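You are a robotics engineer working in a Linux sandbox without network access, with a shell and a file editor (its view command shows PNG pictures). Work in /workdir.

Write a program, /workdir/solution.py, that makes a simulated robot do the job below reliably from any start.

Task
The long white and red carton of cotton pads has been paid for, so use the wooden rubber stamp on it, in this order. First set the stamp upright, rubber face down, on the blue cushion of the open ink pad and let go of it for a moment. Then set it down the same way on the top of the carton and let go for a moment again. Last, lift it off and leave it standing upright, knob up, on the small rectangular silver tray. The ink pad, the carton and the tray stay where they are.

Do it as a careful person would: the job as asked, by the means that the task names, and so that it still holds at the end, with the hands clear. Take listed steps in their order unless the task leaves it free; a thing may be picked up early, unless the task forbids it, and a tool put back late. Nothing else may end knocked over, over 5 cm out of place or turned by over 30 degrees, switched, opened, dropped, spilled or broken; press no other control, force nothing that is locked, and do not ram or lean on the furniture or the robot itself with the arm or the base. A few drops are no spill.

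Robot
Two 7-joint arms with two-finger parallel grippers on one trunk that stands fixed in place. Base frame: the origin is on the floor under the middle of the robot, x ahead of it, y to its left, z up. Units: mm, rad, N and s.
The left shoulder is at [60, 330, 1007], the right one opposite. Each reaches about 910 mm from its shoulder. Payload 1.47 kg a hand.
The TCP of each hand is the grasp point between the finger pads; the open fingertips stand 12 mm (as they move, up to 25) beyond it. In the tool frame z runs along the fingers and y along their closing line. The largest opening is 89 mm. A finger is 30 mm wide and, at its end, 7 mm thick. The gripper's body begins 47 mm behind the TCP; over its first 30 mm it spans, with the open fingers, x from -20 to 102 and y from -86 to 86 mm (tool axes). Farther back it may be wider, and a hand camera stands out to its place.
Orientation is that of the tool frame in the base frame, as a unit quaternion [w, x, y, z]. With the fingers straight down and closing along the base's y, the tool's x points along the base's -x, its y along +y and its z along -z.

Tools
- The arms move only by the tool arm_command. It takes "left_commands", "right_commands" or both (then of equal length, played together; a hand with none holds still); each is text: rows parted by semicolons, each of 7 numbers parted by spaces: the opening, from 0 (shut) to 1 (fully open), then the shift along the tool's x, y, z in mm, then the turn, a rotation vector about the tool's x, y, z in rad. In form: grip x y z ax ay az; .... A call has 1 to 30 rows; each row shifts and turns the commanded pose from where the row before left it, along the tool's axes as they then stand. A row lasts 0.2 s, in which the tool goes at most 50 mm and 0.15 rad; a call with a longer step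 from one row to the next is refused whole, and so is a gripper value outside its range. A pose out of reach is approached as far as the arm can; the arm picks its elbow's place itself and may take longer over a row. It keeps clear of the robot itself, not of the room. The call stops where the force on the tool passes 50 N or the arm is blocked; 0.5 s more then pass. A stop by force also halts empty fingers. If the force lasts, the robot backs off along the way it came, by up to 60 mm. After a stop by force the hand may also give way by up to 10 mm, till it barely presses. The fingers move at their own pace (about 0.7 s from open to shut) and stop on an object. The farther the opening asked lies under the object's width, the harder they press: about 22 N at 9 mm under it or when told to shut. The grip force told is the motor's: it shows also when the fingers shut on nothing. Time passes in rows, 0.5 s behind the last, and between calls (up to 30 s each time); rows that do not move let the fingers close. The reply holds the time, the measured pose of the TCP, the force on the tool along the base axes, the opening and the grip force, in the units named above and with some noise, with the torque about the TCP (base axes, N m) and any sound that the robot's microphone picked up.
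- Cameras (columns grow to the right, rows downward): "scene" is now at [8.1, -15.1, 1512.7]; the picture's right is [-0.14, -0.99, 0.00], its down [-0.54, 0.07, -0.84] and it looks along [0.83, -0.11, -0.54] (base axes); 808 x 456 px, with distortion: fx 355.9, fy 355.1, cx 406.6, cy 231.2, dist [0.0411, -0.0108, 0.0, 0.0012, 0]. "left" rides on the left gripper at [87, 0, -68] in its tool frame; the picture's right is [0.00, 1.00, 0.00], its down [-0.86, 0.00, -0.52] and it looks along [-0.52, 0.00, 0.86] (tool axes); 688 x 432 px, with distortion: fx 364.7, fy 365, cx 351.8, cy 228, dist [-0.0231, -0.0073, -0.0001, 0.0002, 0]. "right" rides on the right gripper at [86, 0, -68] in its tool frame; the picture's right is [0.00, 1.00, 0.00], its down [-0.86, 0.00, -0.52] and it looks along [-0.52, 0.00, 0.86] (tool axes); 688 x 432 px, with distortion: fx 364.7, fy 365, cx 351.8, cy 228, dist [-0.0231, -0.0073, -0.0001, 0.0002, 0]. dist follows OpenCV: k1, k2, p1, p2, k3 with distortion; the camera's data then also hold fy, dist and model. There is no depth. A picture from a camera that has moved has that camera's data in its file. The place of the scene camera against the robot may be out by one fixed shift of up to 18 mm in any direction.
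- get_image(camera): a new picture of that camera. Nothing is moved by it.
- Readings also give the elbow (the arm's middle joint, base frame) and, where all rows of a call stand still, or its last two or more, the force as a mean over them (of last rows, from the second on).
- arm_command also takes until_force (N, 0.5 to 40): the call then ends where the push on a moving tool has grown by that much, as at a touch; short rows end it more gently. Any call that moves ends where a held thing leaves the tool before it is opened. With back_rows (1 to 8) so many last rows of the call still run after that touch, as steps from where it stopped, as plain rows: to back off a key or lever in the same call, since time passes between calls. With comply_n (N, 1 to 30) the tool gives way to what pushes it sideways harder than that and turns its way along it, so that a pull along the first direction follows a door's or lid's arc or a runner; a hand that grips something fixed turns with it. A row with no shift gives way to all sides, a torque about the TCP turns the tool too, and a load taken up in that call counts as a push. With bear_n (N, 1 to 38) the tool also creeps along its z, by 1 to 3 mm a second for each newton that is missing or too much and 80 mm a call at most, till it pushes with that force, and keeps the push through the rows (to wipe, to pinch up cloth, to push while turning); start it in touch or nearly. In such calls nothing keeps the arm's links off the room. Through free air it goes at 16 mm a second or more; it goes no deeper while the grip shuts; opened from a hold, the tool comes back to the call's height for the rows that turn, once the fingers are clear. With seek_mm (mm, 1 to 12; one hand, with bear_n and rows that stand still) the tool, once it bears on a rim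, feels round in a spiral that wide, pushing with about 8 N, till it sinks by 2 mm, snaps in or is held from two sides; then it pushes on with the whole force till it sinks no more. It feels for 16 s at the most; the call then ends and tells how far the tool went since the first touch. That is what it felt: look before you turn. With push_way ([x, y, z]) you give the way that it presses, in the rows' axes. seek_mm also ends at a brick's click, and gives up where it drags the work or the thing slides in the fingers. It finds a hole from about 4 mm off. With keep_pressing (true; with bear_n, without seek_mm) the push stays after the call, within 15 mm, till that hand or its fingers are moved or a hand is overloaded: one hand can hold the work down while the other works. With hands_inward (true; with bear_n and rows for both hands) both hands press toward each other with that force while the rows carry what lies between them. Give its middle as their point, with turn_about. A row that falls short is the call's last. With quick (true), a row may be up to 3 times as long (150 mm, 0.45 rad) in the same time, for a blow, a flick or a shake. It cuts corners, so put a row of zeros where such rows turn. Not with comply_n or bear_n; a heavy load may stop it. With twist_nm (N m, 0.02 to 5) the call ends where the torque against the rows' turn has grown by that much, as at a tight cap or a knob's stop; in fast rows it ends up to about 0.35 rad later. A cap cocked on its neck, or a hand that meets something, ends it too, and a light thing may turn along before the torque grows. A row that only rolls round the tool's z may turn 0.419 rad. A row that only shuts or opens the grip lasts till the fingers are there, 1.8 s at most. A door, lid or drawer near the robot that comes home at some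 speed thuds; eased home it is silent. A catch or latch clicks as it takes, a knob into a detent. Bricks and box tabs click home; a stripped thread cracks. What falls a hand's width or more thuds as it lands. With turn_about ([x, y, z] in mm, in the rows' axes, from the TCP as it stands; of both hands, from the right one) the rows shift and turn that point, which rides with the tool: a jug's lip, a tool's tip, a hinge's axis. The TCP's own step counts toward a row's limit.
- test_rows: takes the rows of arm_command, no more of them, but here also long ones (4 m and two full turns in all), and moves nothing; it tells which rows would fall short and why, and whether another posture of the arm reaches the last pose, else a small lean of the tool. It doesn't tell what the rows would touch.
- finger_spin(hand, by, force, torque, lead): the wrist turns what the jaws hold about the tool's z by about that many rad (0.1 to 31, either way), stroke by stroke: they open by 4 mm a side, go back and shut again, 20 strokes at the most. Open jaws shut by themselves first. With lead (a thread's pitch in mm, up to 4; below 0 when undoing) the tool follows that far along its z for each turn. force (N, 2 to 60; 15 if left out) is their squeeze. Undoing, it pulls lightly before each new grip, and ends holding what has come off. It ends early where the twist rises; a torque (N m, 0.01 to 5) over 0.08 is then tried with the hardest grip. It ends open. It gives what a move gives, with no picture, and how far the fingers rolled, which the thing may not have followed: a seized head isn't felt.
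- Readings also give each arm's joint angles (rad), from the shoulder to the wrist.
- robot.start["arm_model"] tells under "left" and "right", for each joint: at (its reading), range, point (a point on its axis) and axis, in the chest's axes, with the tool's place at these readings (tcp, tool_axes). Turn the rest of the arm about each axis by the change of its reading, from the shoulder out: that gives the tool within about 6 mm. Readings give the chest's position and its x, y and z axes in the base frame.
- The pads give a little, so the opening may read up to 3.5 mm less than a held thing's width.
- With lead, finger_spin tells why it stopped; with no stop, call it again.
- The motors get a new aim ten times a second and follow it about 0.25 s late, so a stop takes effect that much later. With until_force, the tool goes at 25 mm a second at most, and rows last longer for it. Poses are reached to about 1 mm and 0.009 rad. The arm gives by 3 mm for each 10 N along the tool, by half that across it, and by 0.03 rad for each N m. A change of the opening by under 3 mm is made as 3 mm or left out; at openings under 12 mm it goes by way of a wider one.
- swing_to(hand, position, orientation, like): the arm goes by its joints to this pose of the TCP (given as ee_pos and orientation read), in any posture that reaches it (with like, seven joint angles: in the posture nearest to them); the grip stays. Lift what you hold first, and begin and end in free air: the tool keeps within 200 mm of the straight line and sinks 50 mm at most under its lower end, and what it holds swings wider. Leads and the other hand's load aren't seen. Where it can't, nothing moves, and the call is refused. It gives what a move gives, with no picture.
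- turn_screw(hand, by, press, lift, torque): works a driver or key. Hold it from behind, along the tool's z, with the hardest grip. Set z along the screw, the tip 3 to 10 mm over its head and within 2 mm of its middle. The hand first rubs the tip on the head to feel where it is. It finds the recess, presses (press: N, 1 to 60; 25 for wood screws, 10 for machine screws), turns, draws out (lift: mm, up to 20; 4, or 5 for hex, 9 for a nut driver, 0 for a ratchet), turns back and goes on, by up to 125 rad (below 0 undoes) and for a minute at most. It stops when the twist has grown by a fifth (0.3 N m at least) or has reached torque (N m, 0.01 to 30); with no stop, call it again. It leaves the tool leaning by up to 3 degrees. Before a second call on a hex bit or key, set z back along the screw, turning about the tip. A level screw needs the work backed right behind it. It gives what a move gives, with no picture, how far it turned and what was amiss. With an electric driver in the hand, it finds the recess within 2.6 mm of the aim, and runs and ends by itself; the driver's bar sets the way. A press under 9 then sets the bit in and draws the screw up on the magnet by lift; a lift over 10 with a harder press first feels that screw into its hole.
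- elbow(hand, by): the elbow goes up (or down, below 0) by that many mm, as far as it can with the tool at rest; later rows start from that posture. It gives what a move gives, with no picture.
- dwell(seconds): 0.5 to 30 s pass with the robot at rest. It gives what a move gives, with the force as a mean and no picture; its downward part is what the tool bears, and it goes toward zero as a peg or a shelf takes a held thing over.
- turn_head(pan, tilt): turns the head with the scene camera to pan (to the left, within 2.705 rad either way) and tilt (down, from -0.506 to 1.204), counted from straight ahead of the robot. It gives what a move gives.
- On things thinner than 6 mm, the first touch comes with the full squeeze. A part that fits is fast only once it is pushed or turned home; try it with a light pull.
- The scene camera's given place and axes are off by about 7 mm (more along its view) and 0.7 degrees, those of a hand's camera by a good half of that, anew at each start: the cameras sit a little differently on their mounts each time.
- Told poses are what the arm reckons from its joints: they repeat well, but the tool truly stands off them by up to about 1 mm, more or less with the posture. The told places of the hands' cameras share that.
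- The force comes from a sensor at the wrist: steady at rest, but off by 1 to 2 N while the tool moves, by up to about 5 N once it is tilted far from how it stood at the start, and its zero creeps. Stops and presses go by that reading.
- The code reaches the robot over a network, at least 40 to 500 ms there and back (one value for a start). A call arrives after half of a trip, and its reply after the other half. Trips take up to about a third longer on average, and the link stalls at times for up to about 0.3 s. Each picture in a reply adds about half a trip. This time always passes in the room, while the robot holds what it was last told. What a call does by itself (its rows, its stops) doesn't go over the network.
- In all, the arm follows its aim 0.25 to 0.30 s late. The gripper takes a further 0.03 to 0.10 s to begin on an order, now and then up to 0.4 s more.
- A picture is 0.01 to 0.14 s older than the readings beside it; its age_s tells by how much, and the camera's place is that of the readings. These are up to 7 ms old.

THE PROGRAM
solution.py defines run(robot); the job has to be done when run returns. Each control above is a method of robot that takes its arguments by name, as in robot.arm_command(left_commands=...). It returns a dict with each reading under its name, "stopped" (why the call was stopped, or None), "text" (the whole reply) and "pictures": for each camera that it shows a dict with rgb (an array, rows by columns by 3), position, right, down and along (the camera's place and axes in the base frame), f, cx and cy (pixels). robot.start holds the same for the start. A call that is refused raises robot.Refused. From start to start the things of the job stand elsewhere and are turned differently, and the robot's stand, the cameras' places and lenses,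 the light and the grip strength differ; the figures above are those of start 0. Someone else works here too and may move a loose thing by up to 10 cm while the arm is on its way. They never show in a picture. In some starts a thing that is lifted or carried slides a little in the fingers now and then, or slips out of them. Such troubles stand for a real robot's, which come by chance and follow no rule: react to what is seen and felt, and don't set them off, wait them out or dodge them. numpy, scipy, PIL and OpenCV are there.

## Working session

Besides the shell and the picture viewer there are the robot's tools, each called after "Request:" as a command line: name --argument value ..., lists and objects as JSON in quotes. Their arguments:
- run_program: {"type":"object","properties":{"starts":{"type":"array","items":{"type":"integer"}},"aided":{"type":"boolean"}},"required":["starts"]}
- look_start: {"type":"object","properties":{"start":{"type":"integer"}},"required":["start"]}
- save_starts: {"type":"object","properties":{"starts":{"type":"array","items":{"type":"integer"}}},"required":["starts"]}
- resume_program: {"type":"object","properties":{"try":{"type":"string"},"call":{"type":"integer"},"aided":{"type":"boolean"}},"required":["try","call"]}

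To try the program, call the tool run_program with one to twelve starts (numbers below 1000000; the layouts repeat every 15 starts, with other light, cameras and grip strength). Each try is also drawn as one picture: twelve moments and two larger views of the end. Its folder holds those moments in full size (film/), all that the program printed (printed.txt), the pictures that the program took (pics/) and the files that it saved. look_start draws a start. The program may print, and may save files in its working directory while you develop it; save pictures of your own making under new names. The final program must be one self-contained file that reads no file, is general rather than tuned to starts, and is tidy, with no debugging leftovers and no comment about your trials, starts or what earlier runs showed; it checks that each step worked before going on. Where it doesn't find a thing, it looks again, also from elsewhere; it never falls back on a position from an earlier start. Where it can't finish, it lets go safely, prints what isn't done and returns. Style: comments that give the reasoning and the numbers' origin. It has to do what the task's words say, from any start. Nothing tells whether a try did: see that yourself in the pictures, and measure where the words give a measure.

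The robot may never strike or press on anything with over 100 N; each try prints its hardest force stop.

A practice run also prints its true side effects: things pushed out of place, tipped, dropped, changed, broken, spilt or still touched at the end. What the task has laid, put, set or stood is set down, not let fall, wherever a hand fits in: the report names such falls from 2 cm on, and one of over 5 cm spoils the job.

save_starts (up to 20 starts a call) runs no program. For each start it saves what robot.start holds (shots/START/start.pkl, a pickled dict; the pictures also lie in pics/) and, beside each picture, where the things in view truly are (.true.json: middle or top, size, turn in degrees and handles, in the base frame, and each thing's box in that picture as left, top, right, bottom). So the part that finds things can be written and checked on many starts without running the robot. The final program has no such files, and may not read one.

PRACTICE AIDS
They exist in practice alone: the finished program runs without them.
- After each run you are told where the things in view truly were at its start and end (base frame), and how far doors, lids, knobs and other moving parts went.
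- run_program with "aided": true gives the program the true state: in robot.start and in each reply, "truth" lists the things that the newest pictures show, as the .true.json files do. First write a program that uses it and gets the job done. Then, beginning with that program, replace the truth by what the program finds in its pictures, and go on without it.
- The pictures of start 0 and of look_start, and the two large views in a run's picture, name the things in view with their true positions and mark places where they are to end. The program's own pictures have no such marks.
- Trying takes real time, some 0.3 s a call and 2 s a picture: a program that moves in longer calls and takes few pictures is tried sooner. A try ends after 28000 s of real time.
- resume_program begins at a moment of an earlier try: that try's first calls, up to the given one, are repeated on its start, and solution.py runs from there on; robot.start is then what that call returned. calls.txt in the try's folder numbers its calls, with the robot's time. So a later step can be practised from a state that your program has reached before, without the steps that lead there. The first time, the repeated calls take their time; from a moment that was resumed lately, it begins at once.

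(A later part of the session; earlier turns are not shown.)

```bash
cd /workdir; cat src/c_arm.py src/d_plan.py
```

```text
# -------------------------------------------------------------------- arms

# Openings as shares of the widest, 89 mm: wide to see the stamp between the
# fingers, 8 mm to each side of the knob to get past neighbours, and the full grip.
OPEN, AJAR, SHUT = 0.7, 0.54, 0.0
STAMP_HULL = np.vstack([BLOCK_AT + corners(BLOCK + [0, 0, 3]), corners([KNOB - 2] * 3)])
STAMP_OUTLINE = 1.08 * STAMP_HULL   # what it hides in a picture, with room for the fit's error
# The wrist's last bend lies 247 mm behind the TCP and 76 mm off the tool's axis,
# and gets 649 mm from the shoulder at most (all from the arm's model).
WRIST_BACK, WRIST_ASIDE, WRIST_REACH = 247.0, 76.0, 649.0
CAMERA_AT, CAMERA_LOOKS = np.array([86.5, 0, -68]), np.array([-0.52, 0, 0.86])     # in the tool frame
VIEW_TILT = 0.54    # with this tilt a hand's camera looks straight down
LEVEL_TILT = 1.4    # from here on the wrist is turned over, or that bend would hang down to the table


class Setback(Exception):
    """A step did not work. It is done again from a new look."""


class Refusal(Setback):
    """The robot would not make a move, and nothing has moved."""


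class Arm:
    """One arm with its gripper and camera. Both arms share one dict of readings."""

    def __init__(self, robot, side, readings):
        self.robot, self.side, self.readings = robot, side, readings
        self.outward = 1 if side == 'left' else -1
        chest = Pose(np.array(readings['chest position']), np.array(readings['chest axes']).T)
        model = readings['arm_model'][side]
        self.model_joints, self.limits = np.array(model['at']), np.array(model['range'])
        self.pivots, self.axes = chest.points(model['point']), unit(np.array(model['axis']) @ chest.R.T)
        self.model_tool = chest @ Pose(np.array(model['tcp']), np.array(model['tool_axes']).T)
        self.shoulder = self.pivots[0]
        self.opening = 1.0
        self.mount = np.zeros(3)    # the camera's true place against its told one
        self.load = None            # the held stamp, in the tool's frame

    def reading(self, name):
        return np.array(self.readings[f'{self.side}_{name}'], float)

    @property
    def pose(self):
        return Pose(self.reading('ee_pos'), Rotation.from_quat(np.roll(self.reading('orientation'), -1)).as_matrix())

    def holds(self):
        """Whether something keeps the fingers apart. The neck is 15 mm thick."""
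        return self.opening == SHUT and self.reading('grip_width') > 10

    # Where the arm can go

    def bearing(self, tool):
        return np.arctan2(tool.p[..., 1] - self.shoulder[1], tool.p[..., 0] - self.shoulder[0])

    def roll(self, tool):
        """How far the tool's heading is off the line from the shoulder."""
        return wrap(heading_of(tool) - self.bearing(tool))

    def spare_reach(self, tool):
        fingers = tool.R[..., 2]
        wrist = tool.p - WRIST_BACK * fingers - self.shoulder
        across = np.linalg.norm(np.cross(wrist, fingers), axis=-1)
        return WRIST_REACH - np.hypot((wrist * fingers).sum(-1), across - WRIST_ASIDE)

    def within_reach(self, tool):
        """That pose, drawn towards the shoulder at its height as far as need be."""
        shifts = np.arange(0, 400, 2)[:, None] * unit((self.shoulder - tool.p) * [1, 1, 0])
        return tool.moved(shifts[np.minimum(self.spare_reach(tool.moved(shifts)), 10).argmax()])

    def aimed(self, tool, point):
        """That pose within reach, and turned till the point is well inside the
        picture: 0.3 rad off its middle at most, where its upper edge is 0.56 off."""
        for _ in range(3):
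            tool = self.within_reach(tool)
            off = np.cross(CAMERA_LOOKS, unit(tool.local(point) - CAMERA_AT))
            tool = Pose(tool.p, tool.R @ turn(unit(off) * max(np.linalg.norm(off) - 0.3, 0)))
        return self.within_reach(tool)

    def lowered_nose(self, tool, limit):
        """That pose, tilted back towards 30 degrees as far as `limit` and the reach allow."""
        for dip in np.arange(min(limit, np.arcsin(tool.R[2, 0]) - 0.52), 0, -0.04):
            dipped = Pose(tool.p, tool.R @ turn([0, -dip, 0]))
            if self.spare_reach(dipped) > 50:
                return dipped
        return tool

    def joints_for(self, goal):
        """Joint angles for a pose with the elbow up, by damped least squares; or None."""
        bearing, roll = -self.outward * self.bearing(goal), -self.outward * self.roll(goal)
        joints = np.array([bearing, -0.16, 0, 1.9, 0, 0.87, -roll])
        if tilt_of(goal) > LEVEL_TILT:
            side = np.copysign(1, roll)
            joints = np.array([bearing - 0.2 * side, 0.1, 0.1 * side, 2.5, 2.2 * side, 1.1, -2.6 * side])
        for _ in range(80):
            joints = np.clip(joints, self.limits[:, 0] + 0.05, self.limits[:, 1] - 0.05)
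            link, pivots, axes = Pose(np.zeros(3), np.eye(3)), [], []
            for pivot, axis, R in zip(self.pivots, self.axes, turn(self.axes * (joints - self.model_joints)[:, None])):
                pivots.append(link.points(pivot))
                axes.append(link.R @ axis)
                link = link @ Pose(pivot - R @ pivot, R)
            tool = link @ self.model_tool
            # 300 mm of shift weigh as much as a radian.
            error = np.r_[(goal.p - tool.p) / 300, Rotation.from_matrix(goal.R @ tool.R.T).as_rotvec()]
            if np.linalg.norm(error) < 2e-3:
                return joints
            effect = np.hstack([np.cross(axes, tool.p - pivots) / 300, axes]).T
            change = effect.T @ np.linalg.solve(effect @ effect.T + 2e-3 * np.eye(6), error)
            joints = joints + change * 0.3 / max(np.abs(change).max(), 0.3)
        return None

    # Moves

    def call(self, control, **arguments):
        """Run a control, and notice if it has cost the hand its load."""
        try:
            reply = getattr(self.robot, control)(**arguments)
        except self.robot.Refused as why:
            raise Refusal(f'The {self.side} arm refused a move: {why}')
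        self.readings.update(reply)
        if self.load is not None and not self.holds():
            raise Setback(f'The stamp has slipped out of the {self.side} hand.')
        return reply['stopped']

    def as_commands(self, steps):
        rows = (' '.join(f'{value:.4f}' for value in (self.opening, *step)) for step in steps)
        return {f'{self.side}_commands': '; '.join(rows)}

    def steps_along(self, path, pace, spin=0.12):
        """Steps of `pace` mm and `spin` rad at most, each in the tool's axes of its time."""
        steps = []
        for a, b in zip([self.pose, *path], path):
            twist = Rotation.from_matrix(a.R.T @ b.R).as_rotvec()
            count = int(max(np.linalg.norm(b.p - a.p) / pace, np.linalg.norm(twist) / spin)) + 1
            steps += [np.r_[(b.p - a.p) @ a.R @ turn(twist * i / count), twist] / count for i in range(count)]
        return steps

    def can_follow(self, path):
        """Try that path without moving. A test takes only 30 rows, but also long ones."""
        stride = len(path) // 30 + 1
        steps = self.steps_along(path[(len(path) - 1) % stride::stride], np.inf, np.inf)
        return f'{self.side} hand would fall short' not in self.robot.test_rows(**self.as_commands(steps))

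    def follow(self, path, pace=30.0, **options):
        """Go through these poses in straight lines; tells why if it was stopped."""
        steps = self.steps_along(path, pace)
        for first in range(0, len(steps), 30):
            stopped = self.call('arm_command', **self.as_commands(steps[first:first + 30]), **options)
            if stopped:
                return stopped
        return None

    def is_at(self, goal):
        """Near enough: the arm gives by 3 mm for 10 N, and a grip that a low edge
        stops 8 mm short still has the knob's middle between the fingers."""
        return np.linalg.norm(self.pose.p - goal.p) < 8 and angle_between(self.pose, goal) < 0.06

    def expect(self, goal, stopped):
        if not self.is_at(goal):
            raise Setback(f'The {self.side} hand did not arrive: {stopped or "out of reach"}.')

    def go(self, goal, pace=30.0, **options):
        self.expect(goal, self.follow([goal], pace, **options))

    def swing(self, goal):
        """Go by the joints. Where the hand has too far to both roll and tilt, the
        robot finds no way; then it is first rolled, with the wrist in its usual bend."""
        try:
            self.swing_directly(goal)
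        except Refusal:
            between = not_below(Pose((self.pose.p + goal.p) / 2, tool_axes(heading_of(goal), VIEW_TILT)), goal.p[2])
            self.swing_directly(self.within_reach(between))
            self.swing_directly(goal)

    def swing_directly(self, goal):
        joints = self.joints_for(goal)
        posture = {} if joints is None else {'like': joints.tolist()}
        orientation = np.roll(Rotation.from_matrix(goal.R).as_quat(), 1).tolist()
        self.expect(goal, self.call('swing_to', hand=self.side, position=goal.p.tolist(),
                                    orientation=orientation, **posture))

    def set_jaws(self, opening):
        self.opening, self.load = opening, None
        self.call('arm_command', **self.as_commands([np.zeros(6)]))

    def bear_down(self, force):
        """Push straight down with this force for a second and a half."""
        self.call('arm_command', **self.as_commands(np.zeros((8, 6))),
                  bear_n=float(force), push_way=(-UP @ self.pose.R).tolist())

    # Sight

    def shot(self):
        return self.robot.get_image(camera=self.side)['pictures'][self.side], self.pose

    def picture(self, shot, tool):
        """That shot, without the fingers and what they hold."""
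        picture = Picture(shot, tool.R @ self.mount)
        half, tip = self.reading('grip_width') / 2, fingertip(self.reading('grip_width')) + 1
        finger = [(half - 1.5, tip), (half + 9, tip), (half - 1.5, -25), (half + 20, -25)]
        for side in (-1, 1):
            picture.hide(tool.points([(x, side * y, z) for x in (-17, 17) for y, z in finger]))
        if self.load is not None:
            picture.hide((tool @ self.load).points(STAMP_OUTLINE))
        return picture

    def look(self):
        return self.picture(*self.shot())


# ---------------------------------------------------------------- planning

HOVER = 34.0        # the carried stamp's height over things: it can slide 30 mm down in the fingers
RUN_UP = 55.0       # the last, straight stretch to a grip: the fingertips begin it 15 mm short of the knob
AROUND = np.radians(np.arange(0, 360, 10))


def ring(radius, z):
    return [(radius * np.cos(a), radius * np.sin(a), z) for a in np.arange(8) * np.pi / 4]


# The open hand in the tool frame: the fingers, the gripper's body as specified, the
# round wrist behind it (measured against a table top), and where the wrist's bend may be.
FINGERS = np.array([(x, side * y, z) for x in (-15, 0, 15) for side in (-1, 1)
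                    for y, z in ((18, 24), (32, 22), (39, 0), (45, -25))], float)
GRIPPER = np.vstack([grid((-20, 20, 61, 102), np.linspace(-86, 86, 7), (-47, -77))]
                    + [ring(54, z) for z in range(-78, -300, -44)])
BEND = np.array(ring(WRIST_ASIDE + 50, -WRIST_BACK))

# Shifts along a face and turns on it that leave the whole block on it, with
# 8 mm or more to spare. The tray is wide enough for any turn, if only just.
LEEWAY = {'pad': ((0,), (0, -0.2, 0.2)),
          'carton': ((0, -30, 30, -60, 60), (0,)),
          'tray': ((0, -15, 15), (0, -0.25, 0.25, -0.5, 0.5, -0.8, 0.8))}

# One carry: `grip` is the tool in the stamp's frame, `goal` is where the stamp goes.
Step = namedtuple('Step', 'cost arm grip goal')
NO_STEP = Step(np.inf, None, None, None)


def cheapest(steps):
    return min(steps, key=lambda step: step.cost, default=NO_STEP)


def knob_grips(stamp, headings, tilts, room):
    """Tool poses that close on the knob, across the stamp's axis.

    The knob sits 6 mm above the TCP, which leaves it most room to slide. Where
    the fingers may only go `room` below its middle, it sits nearer to their
    lower corner, equally far from both edges.
    """
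    heading, tilt = grid(headings, tilts).T
    R = tool_axes(heading, tilt)
    sin, cos = np.abs(np.sin(tilt)), np.cos(tilt)
    from_side = np.minimum(15 + 6 * sin, room / (sin + cos))
    from_tip = np.minimum(24.5 + 6 * cos, (room - from_side * sin) / cos)
    knob = np.stack([np.sign(tilt) * (from_side - 15), 0 * tilt, 24.5 - from_tip], 1)
    grips = Pose(stamp.p - (R @ knob[..., None])[..., 0], R)
    return grips.at(np.abs(R[:, :, 1] @ stamp.R[:, 2]) < 0.2)


def neck_grips(stamp, headings, tilt):
    """Tool poses square to the stamp's axis: the fingers fit between knob and
    block with a millimetre to spare on each side, and reach 12 mm past the axis."""
    R = tool_axes(headings, tilt)
    return Pose(stamp.points([0, 0, -28]) - 12 * R[:, :, 2], R)


def resting_grips(stamp):
    """Standing, the fingers may come down to the block. Lying, they stop 2.5 mm
    above what the knob lies on; if the knob is hemmed in, the neck may be free."""
    axis = stamp.R[:, 2]
    if axis[2] > 0.8:
        return knob_grips(stamp, AROUND, np.radians([15, 22, 30, 38, 45, 52]), 41.0)
    ways = np.arctan2(axis[1], axis[0]) + np.array([0, np.pi])
    knob = knob_grips(stamp, ways[0] + AROUND, np.radians([-34, -28, -22, -16, -8, 0, 9, 18, 30, 42]), KNOB - 2.5)
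    neck = neck_grips(stamp, ways, np.arcsin(axis[2]) * np.array([1, -1]))
    return Pose(np.concatenate([knob.p, neck.p]), np.concatenate([knob.R, neck.R]))


def block_grips(stamp):
    """Tool poses that pinch one end of a lying stamp's block, closing along the stamp's axis.

    They cannot stand it up, but get it out from beside the carton or from afar.
    """
    axis = stamp.R[:, 2]
    side, tilt, end, x, z = grid((-1, 1), np.radians([5, 15, 25, 35]), (-21, 21), (-10, -6, 0, 6, 10), (15, 20)).T
    R = turn(np.cross(unit(axis * [1, 1, 0]), axis)) @ tool_axes(np.arctan2(axis[1], axis[0]) + side * np.pi / 2, tilt)
    # The point 10 mm from the block's end, midway between its top and the rubber, goes to x and z of the tool.
    held = stamp.points(np.outer(end, [1, 0, 0]) + (BLOCK_AT[2] + BLOCK[2] - FOOT) / 2 * UP)
    grips = Pose(held - x[:, None] * R[:, :, 0] - z[:, None] * R[:, :, 2], R)
    # The fingers stay 3 mm from the neck, and 2.5 mm above what the knob lies on.
    across, _, ahead = ((stamp.p - grips.p)[:, None] @ R)[:, 0].T
    clear = np.hypot(np.maximum(np.abs(across) - 15, 0), np.maximum(ahead - 24.5, 0)) > NECK[0][1] + 3
    return grips.at(clear & (placed(*grips, FINGERS)[..., 2].min(1) > stamp.p[2] - KNOB + 2.5))


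class Room:
    """What is known of the table and the things on it, and the ways among them."""

    def __init__(self, arms):
        self.arms = arms
        self.table = None       # z of the table's top
        self.front = None       # x of the table's front edge
        self.places = {}        # poses of the faces that the stamp is set on
        self.overview = []      # the latest pictures of the whole table
        self.whim = 0.0         # chance added to costs, so that a new attempt differs

    def gap(self, points, names=tuple(FACE)):
        """About how far these points are from the table and those things on it."""
        height = points[..., 2] - self.table
        gap = np.maximum(height, self.front - points[..., 0])
        for name in self.places.keys() & names:
            gap = np.minimum(gap, np.maximum(outside(self.places[name], BODY[name], points), height - BODY[name][2]))
        return gap

    def top_near(self, points, reach):
        """The height of the highest thing within `reach` of each point."""
        top = np.zeros(points.shape[:-1])
        for name, face in self.places.items():
            top = np.maximum(top, BODY[name][2] * (outside(face, BODY[name], points) < reach))
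        return self.table + top

    def levels(self, near=np.zeros(3), reach=np.inf):
        """Heights that the stamp may rest on there. The tray's is as good as the table's."""
        return [self.table] + [self.table + FACE[name][2] for name, face in self.places.items()
                               if name != 'tray' and outside(face, BODY[name], near) < reach]

    def awkwardness(self, arm, tools):
        """A cost for each tool pose: low with the hand straight, well within reach
        and clear of things, infinite where it cannot be. 1 is worth a radian of roll."""
        reach = np.min([arm.spare_reach(each) for each in (tools, tools.moved(HOVER * UP), backed(tools, RUN_UP))], 0)
        cost = np.full(len(reach), np.inf)
        near = (reach > 12) & (tools.R[:, 2, 0] > -0.6) & (tilt_of(tools) < 1.7)    # never from below
        tools, reach = tools.at(near), reach[near]
        fingers, gripper, bend = (self.gap(placed(*tools, part)).min(1) for part in (FINGERS, GRIPPER, BEND))
        level = tilt_of(tools) > LEVEL_TILT
        gripper = np.where(level, gripper, np.minimum(gripper, bend))
        # The boxes of pad and tray are larger than these, so the fingers may seem to be in them.
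        # The carton's is as good as its pose, 4 mm, and a nudge of that much does no harm.
        possible = (self.gap(placed(*tools, FINGERS), ['carton']).min(1) > -4) & (gripper > 3)
        cost[near] = np.where(possible, 0, np.inf) + (
            np.minimum(arm.roll(tools) ** 2, 2 * np.abs(arm.roll(tools))) + tilt_of(tools) + 3 * level
            + 3 * np.abs(tools.R[:, 2, 1]) + np.maximum(60 - reach, 0) / 30
            + (np.maximum(25 - fingers, 0) / 12) ** 2 + (np.maximum(35 - gripper, 0) / 18) ** 2)
        return cost + self.whim * RANDOM.random(len(cost))

    def best_step(self, arm, stamp, picks, goals, goal_costs, held=False):
        """The cheapest pair of a tool pose at the stamp and a goal for it."""
        pick_costs = np.zeros(1) if held else self.awkwardness(arm, picks)
        i, j = grid(*(np.flatnonzero(np.isfinite(costs)) for costs in (pick_costs, goal_costs))).T
        if not len(i):
            return NO_STEP
        grips = stamp.inverse() @ picks
        puts = goals.at(j) @ grips.at(i)
        costs = pick_costs[i] + goal_costs[j] + self.awkwardness(arm, puts)
        for k in np.argsort(costs)[:12]:
            poses = [puts.at(k)] if held else [puts.at(k), picks.at(i[k])]
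            if np.isfinite(costs[k]) and all(arm.joints_for(pose) is not None for pose in poses):
                return Step(costs[k], arm, grips.at(i[k]), goals.at(j[k]))
        return NO_STEP

    def spots(self, name):
        """Poses of the stamp standing on that face, with costs that favour its middle.

        Pressing on a part that overhangs the table would tip the thing. So near
        the table's edge they lie further in, with 5 mm of the face left to spare.
        """
        face = self.places[name]
        middle = face.moved([np.clip(self.front + 20 - face.p[0], 0, FACE[name][1] - BLOCK[1] - 5), 0, FOOT])
        shift, twist, half_turn = grid(*LEEWAY[name], (0, np.pi)).T
        spots = middle @ Pose(np.outer(shift, [1, 0, 0]), turn(np.outer(twist + half_turn, UP)))
        unsafe = outside(face, FACE[name], placed(*spots, RUBBER)).max(1) > -4.5
        unsafe |= (shift != 0) & (spots.p[:, 0] < self.front + 35)
        return spots, np.abs(shift) / max(*LEEWAY[name][0], 1) + 2 * twist ** 2 + np.where(unsafe, np.inf, 0)

    def direct(self, stamp, goals, costs, grips=resting_grips):
        return cheapest(self.best_step(arm, stamp, grips(stamp), goals, costs) for arm in self.arms)

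    def receiving(self, arm, stamp, name):
        """The step that takes the offered stamp from the far side, the fingers
        staying above those of the other hand, which end 13 mm below the knob's middle."""
        headings = -arm.outward * np.radians([60, 70, 80, 90])
        return self.best_step(arm, stamp, knob_grips(stamp, headings, np.radians([38, 45]), 11.5), *self.spots(name))

    def handing_over(self, stamp, name):
        """The step that takes the stamp by its neck and offers it to the other hand,
        between the arms, over the table and higher than the carton."""
        if not upright(stamp):
            return NO_STEP
        steps, picks = [], neck_grips(stamp, AROUND, np.radians(88))
        for giver, taker in (self.arms, self.arms[::-1]):
            offer = Pose(np.array([np.clip(self.front + 120, 620, 680), 50 * taker.outward, self.table + 130]),
                         tool_axes(taker.outward * np.radians(70), np.radians(88)))
            # The offer leans inwards too, and the wrist cannot change sides on the way.
            costs = self.awkwardness(giver, picks) + np.where(giver.roll(picks) * taker.outward > 0.15, 0, np.inf)
            for i in np.argsort(costs)[:5]:
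                if np.isfinite(costs[i]) and giver.joints_for(picks.at(i)) is not None:
                    grip = stamp.inverse() @ picks.at(i)
                    goal = offer @ grip.inverse()
                    steps.append(Step(costs[i] + self.receiving(taker, goal, name).cost, giver, grip, goal))
        return cheapest(steps)

    def elbow_room(self, points):
        """How far points are, seen from above, from the things and the table's edge."""
        return np.min([points[..., 0] - self.front]
                      + [outside(face, BODY[name], points) for name, face in self.places.items()], 0)

    def free_spots(self):
        """A few places of bare wood, clear of things and towards the middle."""
        spots = patch(self.front + np.arange(55, 200, 15), np.arange(-400, 401, 20), self.table)
        around = spots[:, None] + np.array(ring(25, 0) + ring(50, 0))
        bare, views = 0, 0
        for picture in self.overview:
            _, _, warm, seen = picture.colour_at(around)
            bare, views = bare + (seen * (warm > 0.2)).sum(1), views + seen.sum(1)
        spots = spots[(self.elbow_room(spots) > 50) & (bare >= 0.85 * views)]
        rating = np.minimum(self.elbow_room(spots), 90) - np.abs(spots[:, 1]) / 8 - spots[:, 0] / 10
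        return spots[peaks(spots, rating, 80, 7)]

    def table_spots(self, up):
        """Poses of the stamp on the free spots, with that direction of it upwards."""
        spots = self.free_spots() + UP * (FOOT if up[2] > 0 else KNOB)
        turns = HEADINGS[::4] @ Rotation.align_vectors(UP, up)[0].as_matrix()
        poses = Pose(np.repeat(spots, len(turns), 0), np.tile(turns, (len(spots), 1, 1)))
        return poses.at(self.elbow_room(placed(*poses, STAMP_HULL)).min(1) > 15)

    def relaying(self, stamp, name):
        """The step to a free spot from which the stamp can go on. It stays on its side if it lies,
        since standing it on the table may leave a mark; and a grip on the rubber inks a finger."""
        for up in (resting_way(stamp), UP):
            goals = self.table_spots(up)
            onward = np.array([self.direct(Pose(p, R), *self.spots(name)).cost for p, R in zip(*goals)])
            step = self.direct(stamp, goals, onward)
            if not step.arm and up[2] < 0.5:
                step = self.direct(stamp, goals, onward, block_grips)
            if step.arm:
                return step
        return NO_STEP
```

```bash
cd /workdir; cat src/e_job.py
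```

```text
# --------------------------------------------------------------------- job

TITLES = {'pad': 'the ink pad', 'carton': 'the carton', 'tray': 'the tray'}
# Ratings about midway between those of the thing itself and of its best look-alike.
SURE = {'pad': 0.72, 'carton': 0.5, 'tray': 0.8}
# Places (x, and y to the hand's own side) to survey the table from. Each set covers
# all within reach; the second sees what things or fingers hide from the first.
VIEWS = [((540, 430), (680, 300), (540, 170)), ((580, 570), (700, 420), (620, 150))]
VIEW_HEIGHT = 1150.0    # above where the hands start, so clear of the table
BLIND_TILT = 0.95       # with more, what lies under the held stamp is hidden or out of the picture
SWING_HEIGHT = 220.0    # over the table: carton, stamp, fingertips and a swing's 50 mm of sag


def convincing(stamp, rating, share=1.0):
    """Whether a fit reaches that share of the rating that tells the stamp from other
    wooden things. Lying, it shows more outline, and more things look like it."""
    return stamp is not None and rating > share * (0.3 if upright(stamp) else 0.42)


class Job:
    def __init__(self, robot):
        readings = dict(robot.start)
        self.arms = [Arm(robot, side, readings) for side in HANDS]
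        self.room = Room(self.arms)
        self.to_do = ['pad', 'carton', 'tray']
        self.stamp = None       # its pose; None while it has to be looked for
        self.last_seen = None   # the point to begin looking from
        self.taken_from = None  # where it rested before it was picked up
        self.let_go_on = None   # the place that it was set on, till it is picked up again
        self.misses = 0         # setbacks since it was last picked up
        self.views = cycle(VIEWS)

    # Moving the empty hands

    def withdraw(self, arm):
        """Back out the way the fingers came in, and rise to where the arm can swing."""
        high = self.room.table + SWING_HEIGHT
        if arm.pose.p[2] < high - 5:
            out = arm.within_reach(retreated(arm.pose, 90))
            arm.follow([out, arm.within_reach(not_below(out, high))])

    def travel(self, arm, goal):
        if self.room.table is not None:
            self.withdraw(arm)
        arm.swing(arm.within_reach(goal))

    def rest(self, arm):
        """Out of the other hand's way, high above the table's edge."""
        goal = Pose(np.array([450, 420 * arm.outward, VIEW_HEIGHT]), tool_axes(0, 0.26))
        if np.linalg.norm(arm.pose.p - goal.p) > 20:
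            self.travel(arm, goal)

    def vantage(self, arm, tool):
        """High behind that grip, where the camera sees the stamp and its surroundings."""
        return arm.aimed(not_below(backed(tool, 150), max(self.room.table + SWING_HEIGHT, tool.p[2] + 130)), tool.p)

    # Finding things

    def hide_stamp(self, pictures):
        """Disregard the stamp if its place is known: it may rest on the thing looked for."""
        if self.stamp is not None:
            for picture in pictures:
                picture.hide(self.stamp.points(STAMP_OUTLINE))

    def survey(self):
        """Find whatever is not known, from more and more places."""
        room = self.room
        for _ in VIEWS:
            shots = {arm: [] for arm in self.arms}
            for x, y in next(self.views):
                for arm in self.arms:
                    self.travel(arm, Pose(np.array([x, arm.outward * y, VIEW_HEIGHT]), tool_axes(0, VIEW_TILT)))
                    shots[arm].append(arm.shot())
            first = room.table is None
            if first:
                for arm in self.arms:
                    arm.mount = mount_shift([(Picture(shot), tool) for shot, tool in shots[arm]])
            left, right = ([arm.picture(*shot) for shot in shots[arm]] for arm in self.arms)
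            room.overview = left + right
            self.hide_stamp(room.overview)
            if first:
                room.table = table_height([*zip(left, left[1:]), *zip(right, right[1:])])
            for name in FACE:
                if name not in room.places:
                    face, rating = find_place(room.overview, name, room.table)
                    if rating > SURE[name]:
                        room.places[name] = face
            if first and room.places:   # the things' own heights tell the table's to about 2 mm
                room.table = np.mean([face.p[2] - FACE[name][2] for name, face in room.places.items()])
            for name, face in room.places.items():
                face.p[2] = room.table + FACE[name][2]
            for levels, ways in (([room.table], [STANDING]), (room.levels(), [STANDING, LYING])):
                if self.stamp is None:  # from this far it rates lower, and a closer look follows
                    stamp, rating = find_stamp(room.overview, levels, ways=ways)
                    self.stamp = stamp if convincing(stamp, rating, 0.85) else None
            missing = [TITLES[name] for name in FACE if name not in room.places] + ['the stamp'] * (self.stamp is None)
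            if not missing:
                if room.front is None:
                    nearest = min(thing.p[0] for thing in (self.stamp, *room.places.values()))
                    room.front = table_front(room.overview, room.table, nearest)
                return
        raise Setback(f'Not found: {" and ".join(missing)}.')

    def look_down_on(self, spot):
        """Two pictures from above that point and to either side, by the nearer hand."""
        arm = min(self.arms, key=lambda arm: np.linalg.norm(spot - arm.shoulder))
        self.rest(self.other(arm))
        pictures = []
        for side in (-70, 70):
            above = np.array([max(spot[0], self.room.front + 100) - 70, spot[1] + side, self.room.table + 240])
            self.travel(arm, Pose(above, tool_axes(0, VIEW_TILT)))
            pictures.append(arm.look())
        return pictures

    def search_nearby(self):
        """Look for the stamp around where it was: it may have bounced, and been moved too."""
        spot, self.last_seen = self.last_seen, None
        pictures = self.look_down_on(spot)
        # The carton may hide it in one of the two pictures.
        for some in (pictures, pictures[:1], pictures[1:]):
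            stamp, rating = find_stamp(some, self.room.levels(spot, 250), spot, 250)
            if convincing(stamp, rating):
                self.stamp = stamp
                return

    def lose(self, name):
        del self.room.places[name]
        raise Setback(f'Lost sight of {TITLES[name]}.')

    def refit(self, name, pictures):
        """Refine that thing's pose from close by, where half of it in view is enough.
        False if it is not there, give or take twice the survey's error."""
        face = self.room.places[name]
        found, rating = fit_place(pictures, name, face, [4, 4, 0, 0, 0, 0.025], trust=0.8)
        if rating < 0.7 or np.linalg.norm(found.p - face.p) > 12:
            return False
        self.room.places[name] = found
        return True

    def relocate(self, name, pictures):
        """The same, but if it is not there, search as far as it may have been moved."""
        self.hide_stamp(pictures)
        if self.refit(name, pictures):
            return True
        face, rating = find_place(pictures, name, self.room.table, self.room.places[name].p)
        if rating > SURE[name]:
            self.room.places[name] = face
        return rating > SURE[name]

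    def look_at_stamp(self, arm):
        """Where the stamp lies beside the carton, the carton's top may hide most of the knob,
        and its edge pass for the knob's. So it is left out, with 2 mm for the error of its pose."""
        picture, top = arm.look(), self.room.places['carton']
        if self.stamp.p[2] < top.p[2] - 2 * KNOB and outside(top, FACE['carton'], self.stamp.p) < FACE['carton'][2]:
            picture.hide(top.points(corners(np.add(FACE['carton'], 2) * [1, 1, 0])))
            picture.credit = 0.9
        return picture

    def accept_stamp(self, fit, picture):
        """Believe a fit only if the newest picture bears it out, which takes less
        where it is as expected. Tells whether it is."""
        before, found = self.stamp, fit[0]
        self.stamp, self.last_seen = None, before.p
        if found is not None:
            # Half a turn makes no difference to the stamp, but to a grip planned on it.
            found = found if found.R[:, 0] @ before.R[:, 0] > 0 else Pose(found.p, found.R * [-1, -1, 1])
            expected = np.linalg.norm(found.p - before.p) < 20 and angle_between(found, before) < 0.3
            if convincing(found, rate_stamp([picture], *found.at(np.newaxis))[0], 0.75 if expected else 1):
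                self.stamp = found
                return expected
        raise Setback('The stamp is not where it was expected.')

    # Handling the stamp

    def other(self, arm):
        return self.arms[arm is self.arms[0]]

    def take(self, step, levels):
        """Close on the stamp, after a look from above and one from close by."""
        arm = step.arm
        self.travel(arm, self.vantage(arm, self.stamp @ step.grip))
        pictures = [self.look_at_stamp(arm)]
        known, anew = fit_stamp(pictures, self.stamp), find_stamp(pictures, levels, self.stamp.p)
        # With edges of the carton a wrong pose can rate as well as the right one, so it takes a fifth more.
        if not self.accept_stamp(anew if convincing(*anew) and anew[1] > 1.2 * known[1] else known, pictures[-1]):
            raise Setback('The stamp has moved.')
        arm.opening = OPEN
        arm.go(arm.within_reach(backed(self.stamp @ step.grip, 70)))
        pictures.append(self.look_at_stamp(arm))
        if not self.accept_stamp(fit_stamp(pictures, self.stamp), pictures[-1]):
            raise Setback('The stamp has moved.')
        arm.opening, pick = AJAR, self.stamp @ step.grip
        arm.go(backed(pick, RUN_UP), pace=5)
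        arm.go(pick, pace=5, until_force=6)
        arm.set_jaws(SHUT)
        # The knob reads 31 mm, the neck 23, and the block with its rubber 16.
        least, most = (13, 20) if abs(step.grip.R[2, 1]) > 0.7 else (18, 35)
        if not least < arm.reading('grip_width') < most:
            self.stamp = None
            raise Setback('The fingers did not close on the stamp.')
        arm.load = arm.pose.inverse() @ self.stamp
        arm.load.p[1] = step.grip.inverse().p[1]    # the jaws have centred it
        self.stamp = self.let_go_on = None

    def cleared(self, arm, tool):
        """That pose, raised till stamp and hand are above all things near them. Near is
        60 mm: with the ramp up to there, that also clears a thing moved by 100 mm."""
        stamp, hand = tool @ arm.load, tool.points(GRIPPER)
        # A lying stamp may swing down about its knob; the block's corners are 69 mm from that.
        held = np.vstack([stamp.points(STAMP_HULL), stamp.p + (HOVER - 78) * UP])
        lacking = [(self.room.top_near(points, 60) + margin - points[:, 2]).max()
                   for points, margin in ((held, HOVER), (hand, 15))]
        return tool.moved(max(*lacking, 0) * UP)

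    def way_over(self, arm, end):
        """Tool poses from above here to above `end`: low, and away from the table's
        edge, so that the stamp neither falls far nor to the floor should it slip."""
        start = arm.pose
        # The wrist cannot roll on past half a turn, so the shorter way round may not do.
        sweep = arm.bearing(end) + arm.roll(end) - arm.bearing(start) - arm.roll(start)
        pitch = Rotation.from_matrix((turn(sweep * UP) @ start.R).T @ end.R).as_rotvec()
        count = int(np.linalg.norm((end.p - start.p)[:2]) / 30 + (abs(sweep) + np.linalg.norm(pitch)) / 0.25) + 1
        # Two stamp lengths from the edge to tumble in; beyond x = 720 the arms hardly reach across.
        lane, path = min(self.room.front + 170, 720), []
        for i in range(count + 1):
            share, from_ends = i / count, min(i, count - i)
            p = start.p + share * (end.p - start.p)
            p[0] += np.clip(lane - p[0], 0, 20 * from_ends)
            tool = Pose(p, turn(share * sweep * UP) @ start.R @ turn(share * pitch))
            # A wrist that passes through straight may come out bent the way that reaches less.
            if tilt_of(tool) < LEVEL_TILT:
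                tool = arm.lowered_nose(tool, 0.1 * from_ends)
            path.append(self.cleared(arm, tool))
        # Ramps in place of steps: 20 mm from one pose to the next at most.
        heights, order = np.array([tool.p[2] for tool in path]), np.arange(count + 1)
        heights = (heights - 20 * np.abs(order - order[:, None])).max(1)
        return [arm.within_reach(not_below(tool, height)) for tool, height in zip(path, heights)]

    def carry(self, arm, goal):
        """Bring the held stamp over that pose."""
        lifted, *path = self.way_over(arm, goal @ arm.load.inverse())
        arm.go(lifted, pace=12)
        if (tilt_of(lifted) > LEVEL_TILT) == (tilt_of(path[-1]) > LEVEL_TILT) and arm.can_follow(path):
            stopped = arm.follow(path)
            if stopped:
                arm.expect(path[-1], stopped)
        if not arm.is_at(path[-1]):     # the arm has to change its posture, which takes room
            high = self.room.table + SWING_HEIGHT + 30
            arm.follow([arm.within_reach(not_below(arm.pose, high))])
            arm.swing(arm.within_reach(not_below(path[-1], high)))
            arm.go(path[-1])

    def set_down(self, arm, goal):
        """Feel for the top below, press lightly, let go and wait. The stamp may
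        have slid down in the fingers, so the whole way down is felt."""
        tool = goal @ arm.load.inverse()
        arm.follow([tool.moved(HOVER * UP)], pace=5, until_force=3)
        idle = arm.reading('ft_force')[2]
        # At 8 mm/s the stop's delay of 0.25 s adds 2 mm, which is 6 N at most.
        arm.follow([tool.moved(-10 * UP)], pace=1.6, until_force=3)
        arm.bear_down(max(idle + 5, 1))
        if arm.reading('ft_force')[2] < idle + 2:
            raise Setback('The stamp met nothing to stand on.')
        self.stamp, self.last_seen = None, goal.p
        arm.set_jaws(OPEN)
        arm.call('dwell', seconds=1.5)

    def pass_on(self, giver, name):
        """Have the other hand take the offered stamp; returns that hand's step."""
        taker = self.other(giver)
        for attempts_left in (2, 1, 0):
            self.stamp = giver.pose @ giver.load
            step = self.room.receiving(taker, self.stamp, name)
            if not step.arm:
                raise Setback('The other hand cannot take the stamp.')
            try:
                self.take(step, [self.stamp.p[2] - FOOT])
                break
            except Setback:
                if not (attempts_left and giver.holds()):
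                    raise
                if self.stamp is not None:
                    giver.load = giver.pose.inverse() @ self.stamp
                taker.set_jaws(OPEN)
        giver.set_jaws(AJAR)
        giver.go(backed(giver.pose, 40), pace=15)
        self.rest(giver)
        return step

    def step_with_load(self, arm, goals, costs):
        return self.room.best_step(arm, arm.pose @ arm.load, arm.pose.at(np.newaxis), goals, costs, held=True)

    def look_aside(self, arm, name, picture):
        """Find that thing with the stamp in hand: step aside and point the camera
        down, so that the stamp hides little of it."""
        here, room = arm.pose, self.room
        shifts = grid(np.arange(-200, 201, 25), np.arange(-200, 201, 25), (60, 130))
        views = Pose(here.p + shifts, tool_axes(heading_of(here), min(tilt_of(here), VIEW_TILT)))
        # Its edges should show, and as much as may be of where it could have been moved to.
        wanted = room.places[name].points(np.vstack([EDGES[name][::8, :3], ring(100, 0)]))
        rating = picture.share_seen(here.points((wanted - views.p[:, None]) @ views.R))
        rating -= (np.linalg.norm(shifts, axis=1) + 3 * np.maximum(room.front + 100 - views.p[:, 0], 0)) / 1500
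        usable = (arm.spare_reach(views) > 20) & (views.p[:, 0] > room.front + 30)
        for i in peaks(shifts[usable], rating[usable], 140, 3):
            self.carry(arm, Pose(views.p[usable][i], views.R) @ arm.load)
            if self.relocate(name, [arm.look()]):
                return
        self.lose(name)

    def deliver(self, step, name):
        """Set the held stamp on that place, making sure first where exactly it is."""
        arm, spot = step.arm, self.room.places[name].inverse() @ step.goal
        self.carry(arm, step.goal)
        if tilt_of(arm.pose) < BLIND_TILT:
            picture = arm.look()
            if not self.refit(name, [picture]):
                self.look_aside(arm, name, picture)
                step = self.step_with_load(arm, *self.room.spots(name))
                if not step.arm:
                    raise Setback(f'This grip no longer reaches {TITLES[name]}.')
                spot = self.room.places[name].inverse() @ step.goal
                self.carry(arm, step.goal)
        self.set_down(arm, self.room.places[name] @ spot)
        self.let_go_on = name

    def look_back(self, arm, name):
        """Back off, and see from two places how the stamp was left on that thing."""
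        tool, pictures = arm.pose, []
        for view in (arm.within_reach(retreated(tool, 70)), self.vantage(arm, tool)):
            arm.go(view, pace=20)
            pictures.append(arm.look())
        stamp, rating = find_stamp(pictures, self.room.levels(self.last_seen, 130), self.last_seen)
        if convincing(stamp, rating):
            self.stamp = stamp
        self.relocate(name, pictures)

    def bring_to(self, name):
        """Set the stamp on that place, or else on a spot from where it can go on."""
        room = self.room
        # Standing it up takes a hand too level to see the place, so that is checked beforehand.
        if not upright(self.stamp) and not self.relocate(name, self.look_down_on(room.places[name].p)):
            self.lose(name)
        direct, offer = room.direct(self.stamp, *room.spots(name)), room.handing_over(self.stamp, name)
        step = cheapest([direct, offer])
        # The way over a free spot allows other grips, so it is also tried when these keep failing.
        if not step.arm or self.misses % 4 == 3:
            relay = room.relaying(self.stamp, name)
            step = relay if relay.arm else step
        if not step.arm:
            self.stamp, self.last_seen = None, self.stamp.p
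            raise Setback(f'No grip gets the stamp to {TITLES[name]}.')
        self.rest(self.other(step.arm))
        self.take(step, room.levels(self.stamp.p, 130))
        self.misses, self.taken_from = 0, step.arm.pose @ step.arm.load
        if step is offer:
            self.carry(step.arm, step.goal)
            step = self.pass_on(step.arm, name)
        elif step is not direct:
            self.carry(step.arm, step.goal)
            return self.set_down(step.arm, step.goal)
        self.deliver(step, name)
        self.look_back(step.arm, name)

    def stands_on(self, name):
        """Whether the stamp was set on that place and is seen to stand upright,
        all of it on the face. Looks for whatever is not known."""
        if self.stamp is None and self.last_seen is not None:
            self.search_nearby()
        if self.stamp is None or len(self.room.places) < len(FACE):
            self.survey()
        face, rubber = self.room.places[name], self.stamp.points(RUBBER)
        # Fits are good to about 3 mm across; in height, stamp and face may each be 6 mm off.
        on_face = outside(face, FACE[name], rubber).max() < 3 and abs(face.local(rubber)[:, 2].mean()) < 12
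        return self.let_go_on == name and upright(self.stamp) and on_face

    def advance(self):
        """Tick off the next place if the stamp stands there, and take it on."""
        self.free_hands(self.put_aside)
        name = self.to_do[0]
        if self.stands_on(name):
            print(f'The stamp stands on {TITLES[self.to_do.pop(0)]}.')
            self.room.whim = 0.0
        elif self.let_go_on == name:
            self.let_go_on = None
            raise Setback(f'The stamp does not stand well on {TITLES[name]}.')
        # Lifted lying, the stamp may swing about its knob and then topple when it is
        # let go. That is harmless on the low pad, so it is inked anew before the carton.
        if self.to_do[:1] == ['carton'] and not upright(self.stamp):
            self.to_do.insert(0, 'pad')
        if self.to_do:
            self.bring_to(self.to_do[0])

    # After a setback

    def put_aside(self, arm):
        """Set the held stamp back, or on a free spot, or at worst straight down."""
        spots = [self.room.table_spots(up) for up in (resting_way(self.taken_from), UP)]
        for goals in (self.taken_from.at(np.newaxis), *spots):
            step = self.step_with_load(arm, goals, np.zeros(len(goals.p)))
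            if step.arm:
                self.carry(arm, step.goal)
                return self.set_down(arm, step.goal)
        self.lower_and_release(arm)

    def lower_and_release(self, arm):
        arm.follow([arm.pose.moved((self.room.table - arm.pose.p[2]) * UP)], pace=3, until_force=3)
        self.stamp, self.last_seen = None, arm.pose.p
        arm.set_jaws(OPEN)

    def free_hands(self, put_down):
        """Open the hands, having `put_down` see to the stamp if one still holds it."""
        for arm in sorted(self.arms, key=lambda arm: arm.load is not None and arm.holds()):
            if arm.load is not None and arm.holds():
                put_down(arm)
            elif arm.load is not None:
                self.stamp, self.last_seen = None, arm.pose.p
            if arm.opening < OPEN:
                arm.set_jaws(OPEN)
            if self.room.table is not None:
                self.withdraw(arm)


def attempt(action, *arguments):
    """Do that, and tell whether it went without a setback."""
    try:
        action(*arguments)
    except Setback as setback:
        print(setback)
        return False
    return True


def run(robot):
    job = Job(robot)
    # Four rounds do if all goes well. Ten in a row that do not get hold of the stamp are hopeless.
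    for _ in range(40):
        if job.to_do and job.misses < 10 and not attempt(job.advance):
            job.misses += 1
            job.room.whim += 0.5
    attempt(job.free_hands, job.lower_and_release)
    for arm in job.arms:
        attempt(job.rest, arm)
    if job.to_do:
        print(f'Not done: standing the stamp on {" and then on ".join(TITLES[name] for name in job.to_do)}.')
```

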